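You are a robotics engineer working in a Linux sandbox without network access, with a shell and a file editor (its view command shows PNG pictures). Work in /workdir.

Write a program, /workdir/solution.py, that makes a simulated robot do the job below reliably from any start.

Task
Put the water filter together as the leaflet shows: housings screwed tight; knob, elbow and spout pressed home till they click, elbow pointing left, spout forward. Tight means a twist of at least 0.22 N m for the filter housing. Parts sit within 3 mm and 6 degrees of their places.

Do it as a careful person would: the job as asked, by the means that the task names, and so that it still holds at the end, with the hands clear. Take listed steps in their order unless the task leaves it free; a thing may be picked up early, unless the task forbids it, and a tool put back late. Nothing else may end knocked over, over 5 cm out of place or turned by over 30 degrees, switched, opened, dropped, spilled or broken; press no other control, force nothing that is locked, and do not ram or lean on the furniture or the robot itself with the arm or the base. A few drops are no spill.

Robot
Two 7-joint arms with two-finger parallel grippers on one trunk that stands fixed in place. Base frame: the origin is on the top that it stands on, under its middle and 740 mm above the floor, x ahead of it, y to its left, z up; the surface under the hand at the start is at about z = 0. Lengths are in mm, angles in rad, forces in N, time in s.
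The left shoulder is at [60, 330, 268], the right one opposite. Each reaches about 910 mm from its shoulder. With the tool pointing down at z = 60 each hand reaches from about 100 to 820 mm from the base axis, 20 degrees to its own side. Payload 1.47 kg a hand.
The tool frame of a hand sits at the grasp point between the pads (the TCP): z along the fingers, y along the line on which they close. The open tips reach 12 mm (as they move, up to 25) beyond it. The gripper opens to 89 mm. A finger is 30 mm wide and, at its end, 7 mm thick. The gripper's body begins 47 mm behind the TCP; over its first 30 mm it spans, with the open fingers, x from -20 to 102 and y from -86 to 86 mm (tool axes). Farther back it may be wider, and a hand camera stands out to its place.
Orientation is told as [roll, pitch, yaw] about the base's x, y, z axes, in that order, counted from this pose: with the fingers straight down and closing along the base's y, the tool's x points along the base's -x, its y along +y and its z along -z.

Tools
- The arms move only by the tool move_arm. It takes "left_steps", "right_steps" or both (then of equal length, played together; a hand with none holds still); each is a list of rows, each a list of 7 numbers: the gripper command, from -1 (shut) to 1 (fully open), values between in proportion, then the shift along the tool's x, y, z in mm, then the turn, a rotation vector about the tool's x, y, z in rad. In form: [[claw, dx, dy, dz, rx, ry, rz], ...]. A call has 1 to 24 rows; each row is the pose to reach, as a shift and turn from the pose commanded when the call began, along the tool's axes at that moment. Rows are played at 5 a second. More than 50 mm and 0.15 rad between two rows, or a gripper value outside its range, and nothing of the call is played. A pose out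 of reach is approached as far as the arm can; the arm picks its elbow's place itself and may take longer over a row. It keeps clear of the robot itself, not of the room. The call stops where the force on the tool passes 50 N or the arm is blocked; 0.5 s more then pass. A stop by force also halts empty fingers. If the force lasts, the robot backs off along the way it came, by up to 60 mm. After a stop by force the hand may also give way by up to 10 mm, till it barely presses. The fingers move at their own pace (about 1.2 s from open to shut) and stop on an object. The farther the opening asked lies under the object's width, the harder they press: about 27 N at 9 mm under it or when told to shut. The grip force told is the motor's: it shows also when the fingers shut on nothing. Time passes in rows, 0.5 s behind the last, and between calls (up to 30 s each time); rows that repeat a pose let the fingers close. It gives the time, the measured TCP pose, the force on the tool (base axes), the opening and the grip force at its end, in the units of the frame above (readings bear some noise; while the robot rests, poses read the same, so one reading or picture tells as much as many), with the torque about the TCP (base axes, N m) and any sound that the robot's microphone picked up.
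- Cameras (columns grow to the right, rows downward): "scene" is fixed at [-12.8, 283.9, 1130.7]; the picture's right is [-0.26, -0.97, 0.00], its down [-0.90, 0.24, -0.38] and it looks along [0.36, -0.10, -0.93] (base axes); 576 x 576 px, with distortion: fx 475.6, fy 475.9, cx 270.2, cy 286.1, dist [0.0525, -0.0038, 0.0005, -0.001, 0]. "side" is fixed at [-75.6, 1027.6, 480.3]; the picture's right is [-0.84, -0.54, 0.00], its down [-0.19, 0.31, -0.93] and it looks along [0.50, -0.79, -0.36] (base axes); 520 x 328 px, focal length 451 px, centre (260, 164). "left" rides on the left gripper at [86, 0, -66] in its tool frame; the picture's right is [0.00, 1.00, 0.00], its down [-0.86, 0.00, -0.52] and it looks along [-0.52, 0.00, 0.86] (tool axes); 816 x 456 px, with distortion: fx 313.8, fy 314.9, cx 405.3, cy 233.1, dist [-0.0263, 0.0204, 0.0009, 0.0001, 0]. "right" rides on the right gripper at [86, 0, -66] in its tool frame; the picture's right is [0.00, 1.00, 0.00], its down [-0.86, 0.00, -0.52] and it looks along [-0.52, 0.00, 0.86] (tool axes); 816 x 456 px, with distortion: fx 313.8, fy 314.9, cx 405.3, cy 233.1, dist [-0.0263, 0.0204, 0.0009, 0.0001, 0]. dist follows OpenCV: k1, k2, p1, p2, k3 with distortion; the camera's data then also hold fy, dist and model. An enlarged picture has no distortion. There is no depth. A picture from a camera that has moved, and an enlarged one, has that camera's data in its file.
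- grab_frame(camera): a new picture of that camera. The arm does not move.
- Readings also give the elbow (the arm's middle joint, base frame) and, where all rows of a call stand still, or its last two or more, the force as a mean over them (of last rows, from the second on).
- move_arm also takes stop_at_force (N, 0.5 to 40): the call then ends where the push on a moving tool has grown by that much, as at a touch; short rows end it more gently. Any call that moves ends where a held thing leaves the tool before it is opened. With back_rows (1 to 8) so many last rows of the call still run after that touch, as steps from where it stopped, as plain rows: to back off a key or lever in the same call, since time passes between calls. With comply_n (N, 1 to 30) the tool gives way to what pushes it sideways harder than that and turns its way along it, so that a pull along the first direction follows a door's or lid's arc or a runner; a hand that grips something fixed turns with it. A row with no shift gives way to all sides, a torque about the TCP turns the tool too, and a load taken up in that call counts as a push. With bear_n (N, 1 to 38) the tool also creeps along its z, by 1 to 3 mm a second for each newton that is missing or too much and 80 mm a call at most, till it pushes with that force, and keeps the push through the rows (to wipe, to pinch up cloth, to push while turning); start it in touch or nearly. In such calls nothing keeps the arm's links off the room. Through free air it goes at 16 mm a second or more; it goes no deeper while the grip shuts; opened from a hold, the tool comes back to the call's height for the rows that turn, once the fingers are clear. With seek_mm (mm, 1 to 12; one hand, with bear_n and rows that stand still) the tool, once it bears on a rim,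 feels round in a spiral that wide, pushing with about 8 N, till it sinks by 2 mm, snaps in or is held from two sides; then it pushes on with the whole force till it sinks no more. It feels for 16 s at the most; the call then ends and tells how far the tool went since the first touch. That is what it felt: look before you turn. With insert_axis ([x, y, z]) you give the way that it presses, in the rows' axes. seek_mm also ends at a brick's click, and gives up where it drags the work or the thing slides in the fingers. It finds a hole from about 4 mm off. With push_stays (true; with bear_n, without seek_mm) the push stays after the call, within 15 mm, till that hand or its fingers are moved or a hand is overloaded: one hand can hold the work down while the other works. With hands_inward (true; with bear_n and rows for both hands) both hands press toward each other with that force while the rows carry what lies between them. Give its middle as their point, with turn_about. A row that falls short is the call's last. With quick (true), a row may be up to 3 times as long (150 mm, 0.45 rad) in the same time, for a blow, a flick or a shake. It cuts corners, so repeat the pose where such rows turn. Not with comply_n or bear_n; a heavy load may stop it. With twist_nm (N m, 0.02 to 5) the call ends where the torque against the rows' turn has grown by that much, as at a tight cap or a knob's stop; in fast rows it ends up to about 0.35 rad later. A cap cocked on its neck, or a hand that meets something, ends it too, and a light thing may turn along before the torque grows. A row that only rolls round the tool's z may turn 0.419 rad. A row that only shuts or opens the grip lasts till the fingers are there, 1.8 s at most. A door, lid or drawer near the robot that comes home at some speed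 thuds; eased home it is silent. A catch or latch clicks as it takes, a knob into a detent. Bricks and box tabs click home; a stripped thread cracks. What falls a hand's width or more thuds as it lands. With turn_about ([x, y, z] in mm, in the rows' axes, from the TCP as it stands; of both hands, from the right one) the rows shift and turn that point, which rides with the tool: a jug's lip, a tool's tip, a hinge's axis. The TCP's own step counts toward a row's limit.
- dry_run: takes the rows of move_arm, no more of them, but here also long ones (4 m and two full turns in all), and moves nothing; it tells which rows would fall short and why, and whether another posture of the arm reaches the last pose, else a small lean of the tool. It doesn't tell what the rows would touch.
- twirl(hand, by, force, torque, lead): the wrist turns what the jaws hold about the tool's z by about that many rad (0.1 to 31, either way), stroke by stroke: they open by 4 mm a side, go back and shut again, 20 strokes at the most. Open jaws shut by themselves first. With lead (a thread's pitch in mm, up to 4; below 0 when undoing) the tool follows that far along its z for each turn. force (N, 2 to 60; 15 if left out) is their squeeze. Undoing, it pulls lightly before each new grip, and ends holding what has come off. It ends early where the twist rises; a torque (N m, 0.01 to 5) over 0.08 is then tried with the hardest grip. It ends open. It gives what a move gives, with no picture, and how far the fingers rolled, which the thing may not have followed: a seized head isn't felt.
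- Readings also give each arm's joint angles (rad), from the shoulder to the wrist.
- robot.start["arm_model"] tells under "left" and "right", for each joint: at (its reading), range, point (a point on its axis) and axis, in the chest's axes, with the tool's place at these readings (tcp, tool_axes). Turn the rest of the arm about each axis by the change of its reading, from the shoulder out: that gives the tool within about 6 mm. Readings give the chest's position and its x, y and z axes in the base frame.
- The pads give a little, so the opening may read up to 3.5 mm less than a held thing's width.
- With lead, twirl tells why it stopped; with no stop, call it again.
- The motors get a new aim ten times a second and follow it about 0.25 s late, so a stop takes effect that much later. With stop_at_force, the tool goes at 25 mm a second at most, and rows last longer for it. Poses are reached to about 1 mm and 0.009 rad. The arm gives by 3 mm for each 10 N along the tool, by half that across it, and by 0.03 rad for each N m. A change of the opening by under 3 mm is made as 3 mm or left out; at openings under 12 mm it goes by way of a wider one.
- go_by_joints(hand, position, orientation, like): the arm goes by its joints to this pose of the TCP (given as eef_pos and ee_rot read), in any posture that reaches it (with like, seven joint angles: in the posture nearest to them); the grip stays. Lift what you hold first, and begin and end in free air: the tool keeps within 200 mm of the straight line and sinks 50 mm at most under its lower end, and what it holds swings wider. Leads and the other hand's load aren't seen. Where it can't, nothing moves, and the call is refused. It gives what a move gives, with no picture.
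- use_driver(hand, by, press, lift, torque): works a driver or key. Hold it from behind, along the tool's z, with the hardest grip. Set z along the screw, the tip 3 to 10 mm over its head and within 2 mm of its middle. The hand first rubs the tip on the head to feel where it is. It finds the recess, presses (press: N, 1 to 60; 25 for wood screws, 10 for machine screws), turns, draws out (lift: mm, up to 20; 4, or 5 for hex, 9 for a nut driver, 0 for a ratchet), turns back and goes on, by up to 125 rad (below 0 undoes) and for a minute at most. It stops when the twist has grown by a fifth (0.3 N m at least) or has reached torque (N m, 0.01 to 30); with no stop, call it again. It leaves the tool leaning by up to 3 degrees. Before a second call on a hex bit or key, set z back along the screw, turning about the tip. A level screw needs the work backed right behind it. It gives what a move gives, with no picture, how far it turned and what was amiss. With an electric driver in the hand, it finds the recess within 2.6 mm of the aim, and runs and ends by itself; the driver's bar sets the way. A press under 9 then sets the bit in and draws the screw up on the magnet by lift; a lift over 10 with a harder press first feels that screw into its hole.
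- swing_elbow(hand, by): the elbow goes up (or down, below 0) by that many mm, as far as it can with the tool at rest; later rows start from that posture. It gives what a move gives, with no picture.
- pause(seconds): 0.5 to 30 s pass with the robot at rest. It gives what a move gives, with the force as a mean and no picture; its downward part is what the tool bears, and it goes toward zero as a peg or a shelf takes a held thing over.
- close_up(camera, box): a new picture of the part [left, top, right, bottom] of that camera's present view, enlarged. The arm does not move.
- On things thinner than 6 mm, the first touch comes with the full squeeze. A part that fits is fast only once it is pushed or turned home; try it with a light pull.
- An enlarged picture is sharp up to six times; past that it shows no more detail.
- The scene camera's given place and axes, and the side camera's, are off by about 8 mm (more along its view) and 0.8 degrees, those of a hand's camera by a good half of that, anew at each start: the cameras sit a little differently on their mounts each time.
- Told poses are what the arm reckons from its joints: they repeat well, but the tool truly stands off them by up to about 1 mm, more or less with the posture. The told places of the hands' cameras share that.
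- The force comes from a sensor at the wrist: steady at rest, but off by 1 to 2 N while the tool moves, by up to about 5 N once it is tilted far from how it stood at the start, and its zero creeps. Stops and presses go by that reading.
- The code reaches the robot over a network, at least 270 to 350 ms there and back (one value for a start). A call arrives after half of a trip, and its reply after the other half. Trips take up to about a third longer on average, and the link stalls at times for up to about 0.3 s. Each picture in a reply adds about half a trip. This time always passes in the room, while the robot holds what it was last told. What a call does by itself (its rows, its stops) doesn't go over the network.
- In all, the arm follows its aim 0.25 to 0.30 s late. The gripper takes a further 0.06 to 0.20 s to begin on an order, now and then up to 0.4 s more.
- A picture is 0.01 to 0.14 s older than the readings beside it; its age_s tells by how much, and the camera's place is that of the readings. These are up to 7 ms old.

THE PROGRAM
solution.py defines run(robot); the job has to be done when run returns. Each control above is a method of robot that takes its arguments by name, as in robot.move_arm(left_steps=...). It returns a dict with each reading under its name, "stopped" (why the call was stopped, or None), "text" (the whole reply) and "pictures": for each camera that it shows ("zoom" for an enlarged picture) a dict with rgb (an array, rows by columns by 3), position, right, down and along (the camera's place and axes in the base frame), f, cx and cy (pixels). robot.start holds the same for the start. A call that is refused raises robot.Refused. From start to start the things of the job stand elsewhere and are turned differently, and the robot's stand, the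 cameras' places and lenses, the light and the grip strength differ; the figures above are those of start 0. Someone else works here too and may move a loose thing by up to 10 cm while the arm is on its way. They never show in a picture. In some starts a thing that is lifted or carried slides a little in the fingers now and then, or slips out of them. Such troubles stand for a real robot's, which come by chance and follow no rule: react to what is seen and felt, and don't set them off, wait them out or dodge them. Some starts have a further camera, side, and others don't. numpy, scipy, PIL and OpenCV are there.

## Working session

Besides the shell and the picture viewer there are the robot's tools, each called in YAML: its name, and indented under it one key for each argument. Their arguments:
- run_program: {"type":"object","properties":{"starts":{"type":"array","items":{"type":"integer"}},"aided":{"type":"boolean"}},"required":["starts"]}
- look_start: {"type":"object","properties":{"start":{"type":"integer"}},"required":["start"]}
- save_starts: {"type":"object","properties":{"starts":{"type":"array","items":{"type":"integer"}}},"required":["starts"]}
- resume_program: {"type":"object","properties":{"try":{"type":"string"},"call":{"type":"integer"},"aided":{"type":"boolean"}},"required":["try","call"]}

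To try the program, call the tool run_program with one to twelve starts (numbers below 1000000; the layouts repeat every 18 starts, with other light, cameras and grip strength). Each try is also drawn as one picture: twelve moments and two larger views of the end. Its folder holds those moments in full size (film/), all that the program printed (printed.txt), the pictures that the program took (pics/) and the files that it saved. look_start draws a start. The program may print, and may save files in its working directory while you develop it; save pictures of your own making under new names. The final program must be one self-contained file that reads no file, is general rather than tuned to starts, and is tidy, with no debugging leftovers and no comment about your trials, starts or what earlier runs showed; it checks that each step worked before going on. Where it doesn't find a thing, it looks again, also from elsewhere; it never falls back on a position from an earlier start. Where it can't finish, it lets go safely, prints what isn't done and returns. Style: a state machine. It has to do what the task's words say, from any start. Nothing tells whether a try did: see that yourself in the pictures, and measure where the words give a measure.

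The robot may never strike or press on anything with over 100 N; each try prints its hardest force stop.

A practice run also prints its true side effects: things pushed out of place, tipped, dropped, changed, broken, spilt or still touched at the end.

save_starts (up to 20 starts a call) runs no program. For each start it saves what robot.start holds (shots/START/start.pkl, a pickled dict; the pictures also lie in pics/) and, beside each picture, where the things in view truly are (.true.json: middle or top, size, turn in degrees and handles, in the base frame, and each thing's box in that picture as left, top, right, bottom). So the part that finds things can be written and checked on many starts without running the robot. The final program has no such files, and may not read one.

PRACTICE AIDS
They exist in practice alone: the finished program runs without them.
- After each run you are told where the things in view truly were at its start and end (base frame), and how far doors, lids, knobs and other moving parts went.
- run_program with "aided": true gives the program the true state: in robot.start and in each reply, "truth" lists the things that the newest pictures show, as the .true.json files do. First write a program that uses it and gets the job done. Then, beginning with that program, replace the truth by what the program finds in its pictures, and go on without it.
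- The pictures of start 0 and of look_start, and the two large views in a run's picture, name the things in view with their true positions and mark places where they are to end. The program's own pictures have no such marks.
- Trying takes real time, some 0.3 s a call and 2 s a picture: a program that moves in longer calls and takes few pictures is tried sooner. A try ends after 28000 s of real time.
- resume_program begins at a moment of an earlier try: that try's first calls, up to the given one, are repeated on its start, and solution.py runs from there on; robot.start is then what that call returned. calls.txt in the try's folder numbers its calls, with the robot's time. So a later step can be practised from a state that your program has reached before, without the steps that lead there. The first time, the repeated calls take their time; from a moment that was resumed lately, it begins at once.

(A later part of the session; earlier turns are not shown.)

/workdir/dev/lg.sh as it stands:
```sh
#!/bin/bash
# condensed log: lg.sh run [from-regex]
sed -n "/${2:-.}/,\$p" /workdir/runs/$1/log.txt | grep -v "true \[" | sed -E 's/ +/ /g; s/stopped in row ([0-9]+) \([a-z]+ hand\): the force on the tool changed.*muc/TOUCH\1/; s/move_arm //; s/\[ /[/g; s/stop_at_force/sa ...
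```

```bash
cd /workdir/dev; ./lg.sh 023_start0 | head -30; echo ...; ./lg.sh 023_start0 "^\[99[0-9] " | head -70
```

```text
[0 t0 cpu0] CALIBRATE left knob
 fit 1 fit_mount m0.80 n410 moved [-6.4 -0.3 2.1] [-0.1 -0.7 -0.2] -> [80.1 -0.3 -64.7] [-31.8 0.1 89.8]
 fit 2 fit_mount m0.79 n418 moved [-1. -3.2 0.8] [-0.1 0.3 -0.4] -> [85.5 -3.2 -66. ] [-30.8 0.1 89.6]
[34 t51 cpu1] SURVEY left knob
 wall [738. 0. 0.] [0. 0. 0.] 
 holder [350.2 -285.1 19.3] [0. -0. -91.3] 
 holder [450.1 -289.4 19.3] [0. -0. -91.3] 
[74 t107 cpu27] MAKE_ROOM left knob
[74 t107 cpu28] INSPECT left knob
[92 t169 cpu30] CHOOSE right knob
 chose left knob [88.9 -187.3 2. ] [-0.2 -0.5 -135. ] grip cost 2.4 rise 26.0
[93 t176 cpu31] APPROACH left knob
approach: the left arm has no clear way
[103 t186 cpu32] RECOVER left knob
[103 t186 cpu32] SURVEY left knob
 wall [738. 0. 0.] [0. 0. 0.] 
 holder [350.2 -285.1 19.3] [0. -0. -91.3] 
 holder [450.1 -289.4 19.3] [0. -0. -91.3] 
[162 t280 cpu46] MAKE_ROOM right knob
[162 t280 cpu47] INSPECT right knob
[180 t328 cpu49] CHOOSE right knob
 chose left knob [88.8 -186.9 2.4] [-0. 0.7 -135. ] grip cost 2.4 rise 26.0
[181 t334 cpu51] APPROACH left knob
approach: the left arm has no clear way
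[191 t346 cpu51] RECOVER left knob
[191 t346 cpu51] SURVEY left knob
 wall [738. 0. 0.] [0. 0. 0.] 
 holder [350.2 -285.1 19.3] [0. -0. -91.3] 
 holder [450.1 -289.4 19.3] [0. -0. -91.3] 
[251 t445 cpu69] MAKE_ROOM right knob
...
[991 t1869 cpu257] RECOVER left knob
[991 t1869 cpu257] SURVEY left knob
 wall [738. 0. 0.] [0. 0. 0.] 
 holder [350.2 -285.1 19.3] [0. -0. -91.3] 
 holder [450.1 -289.4 19.3] [0. -0. -91.3] 
[1051 t1966 cpu272] MAKE_ROOM right knob
[1051 t1966 cpu273] INSPECT right knob
[1069 t2016 cpu275] CHOOSE right knob
 chose left knob [89.2 -187.4 1.9] [0.4 -0.5 -120. ] grip cost 2.4 rise 26.0
[1070 t2022 cpu277] APPROACH left knob
 fit 15 find_again m0.70 n38 moved [-1.2 1.3 -0.5] [-0.1 -0. 0. ] -> [88. -186.2 1.4] [0.5 -0.6 -120. ]
 fit 16 find_again m0.35 n38 moved [-0.1 -0.1 -0.3] [-0. -0. 0.] -> [87.9 -186.3 1.1] [0.5 -0.6 -120. ]
[1079 t2038 cpu277] GRIP left knob
 #1081 {'saf': 6} at [91.6 -178.6 30.5] op 38.8 F[-0.2 -0.3 0. ] T[0.05, -0.05, -0.01] 
grip: the knob is not in the fingers
[1082 t2042 cpu277] RECOVER left knob
[1085 t2047 cpu277] SURVEY left knob
 wall [738. 0. 0.] [0. 0. 0.] 
 holder [350.2 -285.1 19.3] [0. -0. -91.3] 
 holder [450.1 -289.4 19.3] [0. -0. -91.3] 
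[1148 t2153 cpu301] MAKE_ROOM right knob
[1148 t2153 cpu302] INSPECT right knob
[1167 t2210 cpu303] CHOOSE right knob
 chose left knob [159.2 -166.6 2.8] [0.8 -0.8 -0. ] grip cost 2.4 rise 26.0
[1168 t2219 cpu308] APPROACH left knob
 fit 18 find_again m0.68 n37 moved [-2.8 0.5 -0.5] [-0. -0. -0.] -> [156.4 -166.1 2.3] [0.8 -0.9 -0. ]
 fit 19 find_again m0.80 n75 moved [0.5 0. -1. ] [-0. 0.1 0. ] -> [156.9 -166. 1.3] [0.8 -0.8 -0. ]
[1177 t2234 cpu308] GRIP left knob
 #1179 {'saf': 6} at [148.6 -166.6 29.8] op 38.8 F[-0.5 -0.2 0.4] T[0.04, -0.11, -0.01] 
[1182 t2241 cpu308] CARRY left knob
 to base [537.5 123.7 34.2] [0.1 0.2 -176.8]
[1184 t2246 cpu308] ALIGN left knob
 fit 20 find_again m0.78 n262 moved [-2.1 0.2 -0.7] [0.1 -0.1 -0.2] -> [490.9 78.8 -0.7] [-0.1 -0.1 93. ]
 fit 21 find_again m0.76 n268 moved [-0.1 0. -0.7] [0. -0. 0.] -> [490.9 78.8 -0.7] [-0. -0. 93.]
 fit 22 measure_hold m0.19 n13 moved [-0.9 -0.2 -0.3] [0.1 -0.7 0. ] -> [537. 123.6 108.9] [-0. 0.9 -176.9]
 fit 23 find_again m0.77 n481 moved [0. 0.1 -0.6] [-0.1 0. 0.1] -> [490.9 78.9 -0.6] [0. 0.1 93.1]
 fit 24 find_again m0.76 n431 moved [-0.2 -0. -0.8] [-0.2 0. 0.1] -> [490.7 78.9 -0.8] [0.1 0.2 93.2]
 fit 25 measure_hold m0.17 n12 moved [-0.8 -0.2 -0.4] [0.1 -0.6 0. ] -> [534.7 123.5 67.2] [-0. 0.8 -176.9]
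[1194 t2256 cpu309] PRESS left knob
 #1195 {'saf': 5} at [544. 124.5 72.1] op 24.5 F[3.5 -1.2 -1.1] T[0.02, -0.16, 0.0] TOUCH7h 
 fit 26 measure_hold m0.07 n8 moved [0.3 -0. -0. ] [-0. 0.8 -0. ] -> [536.2 123.9 53.3] [0.4 -1. -176.9]
 #1198 {'bear_n': 9, 'seek_mm': 4} at [544.2 125.2 66. ] op 24.5 F[-10.3 -3.4 11.1] T[-0.02, 0.26, 0.0] 
 #1199 {'saf': 6} at [544.2 125.2 65.9] op 24.5 F[-10.3 -3.4 11.2] T[-0.02, 0.26, 0.01] 
 #1200 {'saf': 16} at [546.1 124.8 62.1] op 24.5 F[0. -0.4 1.3] T[0.1, -0.17, 0.01] TOUCH12 ['snap']
[1200 t2282 cpu309] RELEASE left knob
[1203 t2286 cpu309] VERIFY left knob
 fit 27 find_again m0.34 n22 moved [-0.8 0.3 1.6] [-0.4 -0.5 0. ] -> [534.5 124.3 36.6] [0.6 0.4 -176.8]
[1205 t2287 cpu309] INSPECT left seal
[1219 t2317 cpu311] CHOOSE left seal
 chose left seal [333.5 473.8 9.6] [-0.2 2.7 -75.3] grip cost 5.699999999999999 rise 19.0
[1219 t2317 cpu314] APPROACH left seal
 fit 29 find_again m0.64 n69 moved [0. -1.6 1. ] [-0.6 -0.3 -0. ] -> [333.5 472.2 10.6] [-0.1 2.1 -75.3]
 fit 30 find_again m0.59 n112 moved [-0.1 0.4 0.9] [0.2 -0.1 -0. ] -> [333.5 472.6 11.4] [0. 2.2 -75.2]
[1227 t2331 cpu314] GRIP left seal
 #1229 {'saf': 6} at [359.5 476.4 40.3] op 20.4 F[0.1 0. 0.1] T[0.01, 0.01, -0.01] 
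[1232 t2338 cpu314] CARRY left seal
 to base [481.4 -6.7 31.5] [0. 0.2 78.2]
[1235 t2344 cpu314] ALIGN left seal
 fit 31 find_again m0.69 n150 moved [-0.6 0.4 -0.6] [-0. -0.1 0.2] -> [490. 79.3 -0.6] [-0.1 0. 93.4]
 fit 32 find_again m0.68 n152 moved [0.1 -0. -0.7] [-0. -0.1 -0. ] -> [490.1 79.2 -0.7] [-0.1 0. 93.3]
 fit 33 measure_hold m0.47 n45 moved [0.3 1.2 -0.8] [1.8 -0.6 0. ] -> [455.8 0.5 118.7] [0. -1.5 78.2]
 fit 34 find_again m0.71 n263 moved [-0. 0.2 -0.6] [0. -0.1 0. ] -> [490.1 79.4 -0.6] [-0.1 -0. 93.4]
 fit 35 find_again m0.72 n265 moved [0. 0. -0.6] [0. -0.1 -0. ] -> [490.2 79.5 -0.6] [-0.1 -0. 93.4]
 fit 36 measure_hold m0.47 n45 moved [0.2 0.3 0.1] [-1. 0.2 0. ] -> [455.8 -0.3 76.4] [-0.3 0.9 78.2]
[1245 t2355 cpu315] DROP left seal
 #1246 {'saf': 4} at [456. -1.8 74.9] op 6.0 F[0.1 -0.3 0.2] T[0.04, 0.0, 0.0] 
 #1251 {'saf': 14} at [481.7 -7. 67.3] op 52.0 F[0.1 -0.3 0.1] T[0.06, -0.01, 0.0] 
[1251 t2367 cpu315] RELEASE left seal
[1253 t2369 cpu315] VERIFY left seal
 fit 37 find_again m0.54 n40 moved [-0. 1. -1.2] [-0.8 0.2 -0. ] -> [481.1 -5.2 30.1] [-0. 0.8 78.4]
```

View /workdir/runs/023_start0/film.png

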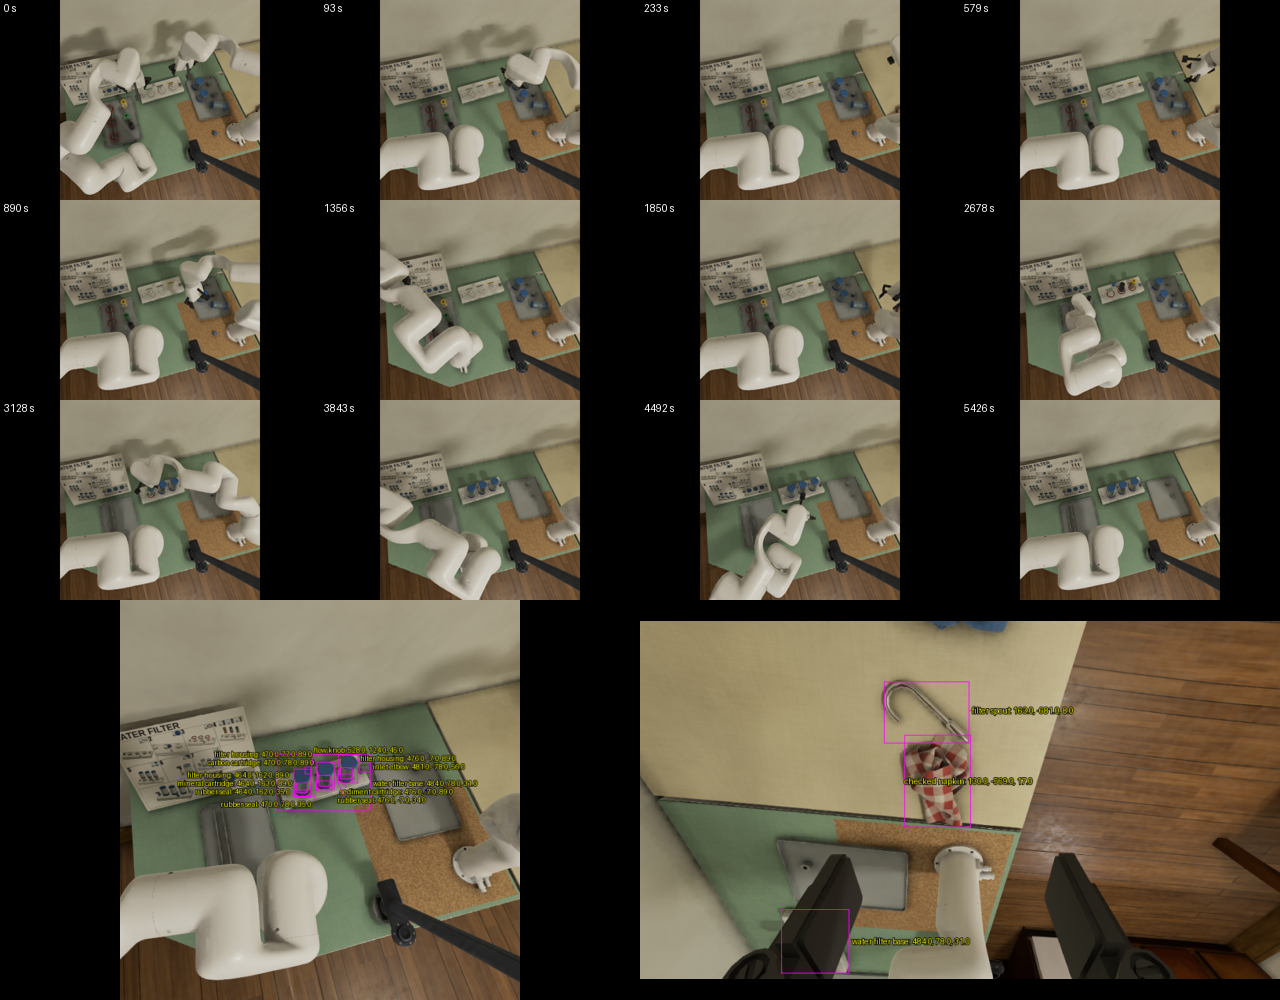

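```bash
cd /workdir/runs; ls -la --time-style=full-iso 023_start0 | awk '{print $7,$5,$9}' | sed -n '1,400p' | grep -v "f[0-9]*.jpg" ; ls 023_start0/pics | wc -l; ls -la --time-style=full-iso 023_start5 | awk '{print $7,$5,$9}' | grep -v "f[0-9]*.jpg"; head -5 023_start0/calls.txt; du -sh 023_start0 023_start5; df -h /workdir | tail -1; for r in 017* 018* 019* 02[0-2]*; do echo $r $(wc -l < $r/calls.txt) $(stat -c %y $r/film.png); done
```

```text
  
22:41:40.984205469 4096 .
19:43:05.507813827 4096 ..
00:00:00.000000000 64064 calls.txt
22:37:53.619415831 12288 ck
22:41:40.828205463 4096 film
00:00:00.000000000 1115735 film.png
22:37:53.619415831 69276 log.txt
22:37:06.048326667 40960 pics
22:37:53.619415831 1297 printed.txt
19:43:05.239435318 94017 solution.py
19:46:16.316542739 1760398 survey1.pkl
20:38:34.647889009 2293574 survey10.pkl
20:43:23.555099659 2286058 survey11.pkl
20:47:37.453875876 2301840 survey12.pkl
20:53:42.730837583 2305038 survey13.pkl
21:08:58.973956991 2079458 survey14.pkl
21:42:38.219691065 2238389 survey15.pkl
21:44:46.264783083 3685902 survey16.pkl
21:47:47.500158620 2242932 survey17.pkl
21:49:36.223275570 3695253 survey18.pkl
21:52:37.244327430 2249150 survey19.pkl
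19:52:13.387781675 2303712 survey2.pkl
21:54:30.400459985 3698626 survey20.pkl
21:57:33.175345831 2245175 survey21.pkl
21:59:27.696415805 3686996 survey22.pkl
22:02:15.794334586 2248692 survey23.pkl
22:04:33.817270869 3693129 survey24.pkl
22:07:41.643327084 2249272 survey25.pkl
22:10:13.185974861 3695409 survey26.pkl
22:13:10.214453499 2247291 survey27.pkl
22:15:19.496147667 3698756 survey28.pkl
22:19:13.438695069 2244702 survey29.pkl
19:57:38.745152423 2302786 survey3.pkl
22:21:54.431652213 3702596 survey30.pkl
22:24:56.716183018 2243657 survey31.pkl
22:26:57.005103659 3680828 survey32.pkl
22:30:00.470583553 2248640 survey33.pkl
22:31:55.290954159 3691489 survey34.pkl
22:35:06.462864655 2247174 survey35.pkl
22:37:14.328795693 3686842 survey36.pkl
20:02:59.929256329 2292696 survey4.pkl
20:08:45.562473097 2302697 survey5.pkl
20:14:55.509022387 2299323 survey6.pkl
20:21:15.277511611 2299768 survey7.pkl
20:27:10.755011113 2297680 survey8.pkl
20:32:51.598064137 2298258 survey9.pkl
1270
  
21:57:00.820107511 4096 .
19:43:05.507813827 4096 ..
00:00:00.000000000 40906 calls.txt
21:54:43.377375982 12288 ck
21:57:00.700107507 4096 film
00:00:00.000000000 1194286 film.png
21:54:43.377375982 48405 log.txt
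21:53:48.227015959 36864 pics
21:54:43.377375982 720 printed.txt
19:43:05.512363611 94017 solution.py
19:46:13.037416364 1642618 survey1.pkl
21:04:50.720823668 1944680 survey10.pkl
21:07:54.442497277 3294591 survey11.pkl
21:12:21.244220275 1947253 survey12.pkl
21:15:06.726712491 3298638 survey13.pkl
21:18:55.147459606 1948762 survey14.pkl
21:22:14.220031248 3302615 survey15.pkl
21:25:58.451094905 1955922 survey16.pkl
21:27:45.519269514 3315894 survey17.pkl
21:30:37.985939474 1947427 survey18.pkl
21:32:51.991779717 3300291 survey19.pkl
19:54:04.871252990 2025122 survey2.pkl
21:35:46.788060946 1956437 survey20.pkl
21:37:52.745178130 3305090 survey21.pkl
21:41:18.884073084 1954035 survey22.pkl
21:43:17.062981389 3303693 survey23.pkl
21:46:19.914969081 1950798 survey24.pkl
21:48:31.541890555 3305330 survey25.pkl
21:51:48.594448290 1948029 survey26.pkl
21:53:53.967879347 3307997 survey27.pkl
19:59:37.481250565 1997701 survey3.pkl
20:43:40.617338852 1607645 survey4.pkl
20:45:49.202890228 2965901 survey5.pkl
20:49:50.528976664 1946538 survey6.pkl
20:52:47.495475956 3300946 survey7.pkl
20:57:21.433475108 1937977 survey8.pkl
21:00:25.594337401 3292468 survey9.pkl
1 2.0 s go_by_joints
2 4.0 s go_by_joints
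3 6.0 s go_by_joints
4 7.5 s go_by_joints
5 10.0 s go_by_joints
435M	023_start0
275M	023_start5
/dev/vda        252G  3.3G   78G   4% /
017_start5 281 1970-01-01 00:00:00.000000000 +0000
017_start8 110 1970-01-01 00:00:00.000000000 +0000
017_start9 121 1970-01-01 00:00:00.000000000 +0000
018_start5 73 1970-01-01 00:00:00.000000000 +0000
018_start8 115 1970-01-01 00:00:00.000000000 +0000
019_start8 145 1970-01-01 00:00:00.000000000 +0000
020_start8 136 1970-01-01 00:00:00.000000000 +0000
021_start8 195 1970-01-01 00:00:00.000000000 +0000
022_start8 242 1970-01-01 00:00:00.000000000 +0000
```

```bash
cd /workdir/dev; grep "^\[" ../runs/023_start0/log.txt | sed -n '/^\[1205/,/^\[1931/p' | awk '{printf "%s %s %s %s %s %s | ", $1,$2,$3,$4,substr($5,1,1),substr($6,1,4)} END{print ""}' | sed 's/\[//g; s/\]//g; s/cpu[0-9]* //g'
```

```text
1205 t2287 INSPECT l seal | 1219 t2317 CHOOSE l seal | 1219 t2317 APPROACH l seal | 1227 t2331 GRIP l seal | 1232 t2338 CARRY l seal | 1235 t2344 ALIGN l seal | 1245 t2355 DROP l seal | 1251 t2367 RELEASE l seal | 1253 t2369 VERIFY l seal | 1255 t2371 INSPECT l seal | 1255 t2371 CHOOSE l seal | 1255 t2371 APPROACH l seal | 1262 t2382 GRIP l seal | 1267 t2389 CARRY l seal | 1269 t2394 ALIGN l seal | 1279 t2403 DROP l seal | 1285 t2415 RELEASE l seal | 1287 t2417 VERIFY l seal | 1289 t2419 INSPECT l seal | 1289 t2419 CHOOSE l seal | 1289 t2419 APPROACH l seal | 1296 t2430 GRIP l seal | 1301 t2438 CARRY l seal | 1303 t2442 ALIGN l seal | 1313 t2452 DROP l seal | 1319 t2464 RELEASE l seal | 1321 t2466 VERIFY l seal | 1323 t2468 RECOVER l seal | 1324 t2469 SURVEY l seal | 1375 t2549 MAKE_ROOM l seal | 1375 t2549 INSPECT l seal | 1375 t2549 CHOOSE l seal | 1375 t2549 INSPECT l sedi | 1375 t2549 CHOOSE l sedi | 1375 t2549 APPROACH l sedi | 1383 t2576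 GRIP l sedi | 1388 t2584 CARRY l sedi | 1389 t2588 ALIGN l sedi | 1399 t2598 SLIDE l sedi | 1402 t2603 RELEASE l sedi | 1405 t2607 VERIFY l sedi | 1407 t2609 INSPECT l carb | 1407 t2609 CHOOSE l carb | 1407 t2609 APPROACH l carb | 1414 t2618 GRIP l carb | 1419 t2627 CARRY l carb | 1421 t2632 ALIGN l carb | 1431 t2643 SLIDE l carb | 1438 t2657 RELEASE l carb | 1441 t2661 VERIFY l carb | 1443 t2662 INSPECT l mine | 1443 t2662 CHOOSE l mine | 1443 t2662 APPROACH l mine | 1450 t2674 GRIP l mine | 1455 t2682 CARRY l mine | 1456 t2687 ALIGN l mine | 1466 t2696 SLIDE l mine | 1469 t2702 RELEASE l mine | 1472 t2706 VERIFY l mine | 1474 t2708 INSPECT l hous | 1476 t2713 CHOOSE r hous | 1476 t2713 APPROACH r hous | 1484 t2729 GRIP r hous | 1489 t2738 CARRY r hous | 1491 t2744 ALIGN r hous | 1501 t2754 SCREW r hous | 1555 t2871 RELEASE r hous | 1558 t2876 VERIFY r hous | 1560 t2877 INSPECT r hous | 1560 t2877 CHOOSE r hous | 1560 t2877 APPROACH r hous | 1567 t2890 GRIP r hous | 1572 t2900 CARRY r hous | 1574 t2904 ALIGN r hous | 1584 t2914 SCREW r hous | 1589 t2926 CHOOSE r hous | 1589 t2926 APPROACH r hous | 1596 t2937 GRIP r hous | 1599 t2944 SCREW r hous | 1659 t3078 RELEASE r hous | 1662 t3083 VERIFY r hous | 1664 t3084 INSPECT r hous | 1664 t3084 CHOOSE r hous | 1664 t3084 APPROACH r hous | 1672 t3098 GRIP r hous | 1677 t3108 CARRY r hous | 1679 t3117 ALIGN r hous | 1689 t3128 SCREW r hous | 1694 t3140 CHOOSE r hous | 1694 t3140 APPROACH r hous | 1701 t3147 GRIP r hous | 1704 t3153 SCREW r hous | 1748 t3252 RELEASE r hous | 1751 t3258 VERIFY r hous | 1753 t3259 INSPECT r elbo | 1753 t3259 CHOOSE r elbo | 1753 t3259 APPROACH r elbo | 1760 t3269 GRIP r elbo | 1765 t3277 CARRY r elbo | 1767 t3281 ALIGN r elbo | 1777 t3291 PRESS r elbo | 1784 t3318 RELEASE r elbo | 1787 t3322 VERIFY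 r elbo | 1789 t3323 INSPECT r spou | 1789 t3323 CHOOSE r spou | 1789 t3323 APPROACH r spou | 1796 t3331 GRIP r spou | 1801 t3340 CARRY r spou | 1803 t3344 ALIGN r spou | 1813 t3354 PRESS r spou | 1819 t3378 RECOVER r spou | 1820 t3379 SURVEY r spou | 1842 t3411 RECOVER r spou | 1844 t3414 SURVEY r spou | 1931 t3577 RECOVER r spou | 
```

```bash
cd /workdir/runs; for r in 015* 016* 017* 018* 019* 02[0-2]*; do echo $r $(wc -l < $r/calls.txt) $(tail -1 $r/calls.txt | cut -d' ' -f2) pics $(ls $r/pics | grep -c png) start $(stat -c %y $r/solution.py | cut -c12-19) printed $(stat -c %y $r/printed.txt | cut -c12-19) end $(stat -c %y $r/film | cut -c12-19); done; nproc; ps aux --sort=-%cpu | head -5; ls 023_start0/pics | sed 's/^[0-9]*_//' | sort | uniq -c; awk '{print $4}' 023_start0/calls.txt | sort | uniq -c; ls -la --time-style=full-iso 023_start0/pics | awk '{print $7,$9}' | grep png | sed -n '1,60p' | cut -c1-8,19- | paste - - - -
```

```text
015_start0 49 61.8 pics 20 start 17:19:43 printed 17:21:02 end 17:21:14
015_start1 48 63.4 pics 20 start 17:19:42 printed 17:21:01 end 17:21:13
015_start6 47 62.4 pics 20 start 17:19:41 printed 17:20:56 end 17:21:08
016_start10 47 59.4 pics 20 start 17:23:05 printed 17:23:05 end 17:24:52
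016_start11 48 65.8 pics 20 start 17:22:09 printed 17:22:10 end 17:24:07
016_start13 48 64.1 pics 20 start 17:22:05 printed 17:22:06 end 17:23:57
016_start15 48 63.5 pics 20 start 17:23:01 printed 17:23:01 end 17:24:52
016_start16 48 64.5 pics 20 start 17:22:33 printed 17:22:33 end 17:24:25
016_start17 49 65.5 pics 20 start 17:23:06 printed 17:23:06 end 17:25:01
016_start2 47 63.7 pics 20 start 17:22:31 printed 17:22:32 end 17:24:20
016_start3 49 65.2 pics 20 start 17:22:05 printed 17:22:05 end 17:23:57
016_start5 48 60.2 pics 20 start 17:23:04 printed 17:23:04 end 17:24:53
016_start7 49 65.2 pics 20 start 17:22:37 printed 17:22:38 end 17:24:34
016_start8 49 69.7 pics 20 start 17:22:07 printed 17:22:07 end 17:24:07
016_start9 48 64.0 pics 20 start 17:22:31 printed 17:22:32 end 17:24:27
017_start5 281 496.7 pics 78 start 18:18:57 printed 18:36:19 end 18:37:09
017_start8 110 214.1 pics 36 start 18:18:57 printed 18:25:24 end 18:25:46
017_start9 121 209.3 pics 38 start 18:18:56 printed 18:25:42 end 18:26:05
018_start5 73 123.4 pics 26 start 18:41:21 printed 18:45:17 end 18:45:29
018_start8 115 204.9 pics 34 start 18:41:20 printed 18:48:02 end 18:48:36
019_start8 145 242.9 pics 9 start 18:49:39 printed 18:56:25 end 18:57:51
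020_start8 136 229.7 pics 7 start 18:58:35 printed 18:58:36 end 19:00:49
021_start8 195 327.7 pics 22 start 19:04:09 printed 19:14:45 end 19:15:29
022_start8 242 402.2 pics 10 start 19:17:19 printed 19:25:58 end 19:26:51
2
USER       PID %CPU %MEM    VSZ   RSS TTY      STAT START   TIME COMMAND
agent     5212  5.7  0.0   5828  3092 ?        S    22:42   0:00 bash /dev/fd/3
root        51  1.9  0.0      0     0 ?        S    15:48   8:07 [kswapd0]
root         1  0.2  0.3  65412 13308 ?        S<Ll 15:48   0:58 /process_api --firecracker-init --addr 0.0.0.0:2024 --max-ws-buffer-size 32768 --block-local-connections --log-vsock-port 5002 --control-vsock-port 5001 --listen-vsock-port 2024 --tcp-readiness-only --auth-required
    223 left.json
    223 left.png
    291 right.json
    291 right.png
      1 scene.json
      1 scene.png
      1 side.json
      1 side.png
    119 zoom.json
    119 zoom.png
    119 close_up
   1035 go_by_joints
    512 grab_frame
    417 move_arm
    634 pause
00:00:00 000_left.png	00:00:00 000_right.png	00:00:00 000_scene.png	00:00:00 000_side.png
00:00:00 014_zoom.png	00:00:00 016_zoom.png	00:00:00 020_zoom.png	00:00:00 022_zoom.png
00:00:00 031_zoom.png	00:00:00 033_zoom.png	00:00:00 037_zoom.png	00:00:00 040_zoom.png
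00:00:00 046_left.png	00:00:00 049_left.png	00:00:00 053_left.png	00:00:00 057_left.png
00:00:00 060_left.png	00:00:00 064_left.png	00:00:00 071_right.png	00:00:00 074_right.png
00:00:00 078_right.png	00:00:00 082_right.png	00:00:00 085_right.png	00:00:00 089_right.png
00:00:00 1002_right.png	00:00:00 1005_right.png	00:00:00 1010_left.png	00:00:00 1013_left.png
00:00:00 1016_left.png	00:00:00 1019_left.png	00:00:00 101_zoom.png	00:00:00 1022_left.png
00:00:00 1025_left.png	00:00:00 1034_zoom.png	00:00:00 1041_zoom.png	00:00:00 1045_zoom.png
00:00:00 1066_right.png	00:00:00 1073_right.png	00:00:00 1076_right.png	00:00:00 1080_right.png
00:00:00 1083_right.png	00:00:00 1086_right.png	00:00:00 1089_right.png	00:00:00 1092_right.png
00:00:00 1095_right.png	00:00:00 1100_left.png	00:00:00 1103_left.png	00:00:00 1106_left.png
00:00:00 110_zoom.png	00:00:00 1110_left.png	00:00:00 1113_left.png	00:00:00 1116_left.png
00:00:00 1125_zoom.png	00:00:00 1132_zoom.png	00:00:00 1136_zoom.png	00:00:00 1143_zoom.png
00:00:00 1146_zoom.png	00:00:00 114_zoom.png	00:00:00 1163_right.png	00:00:00 1170_right.png
```

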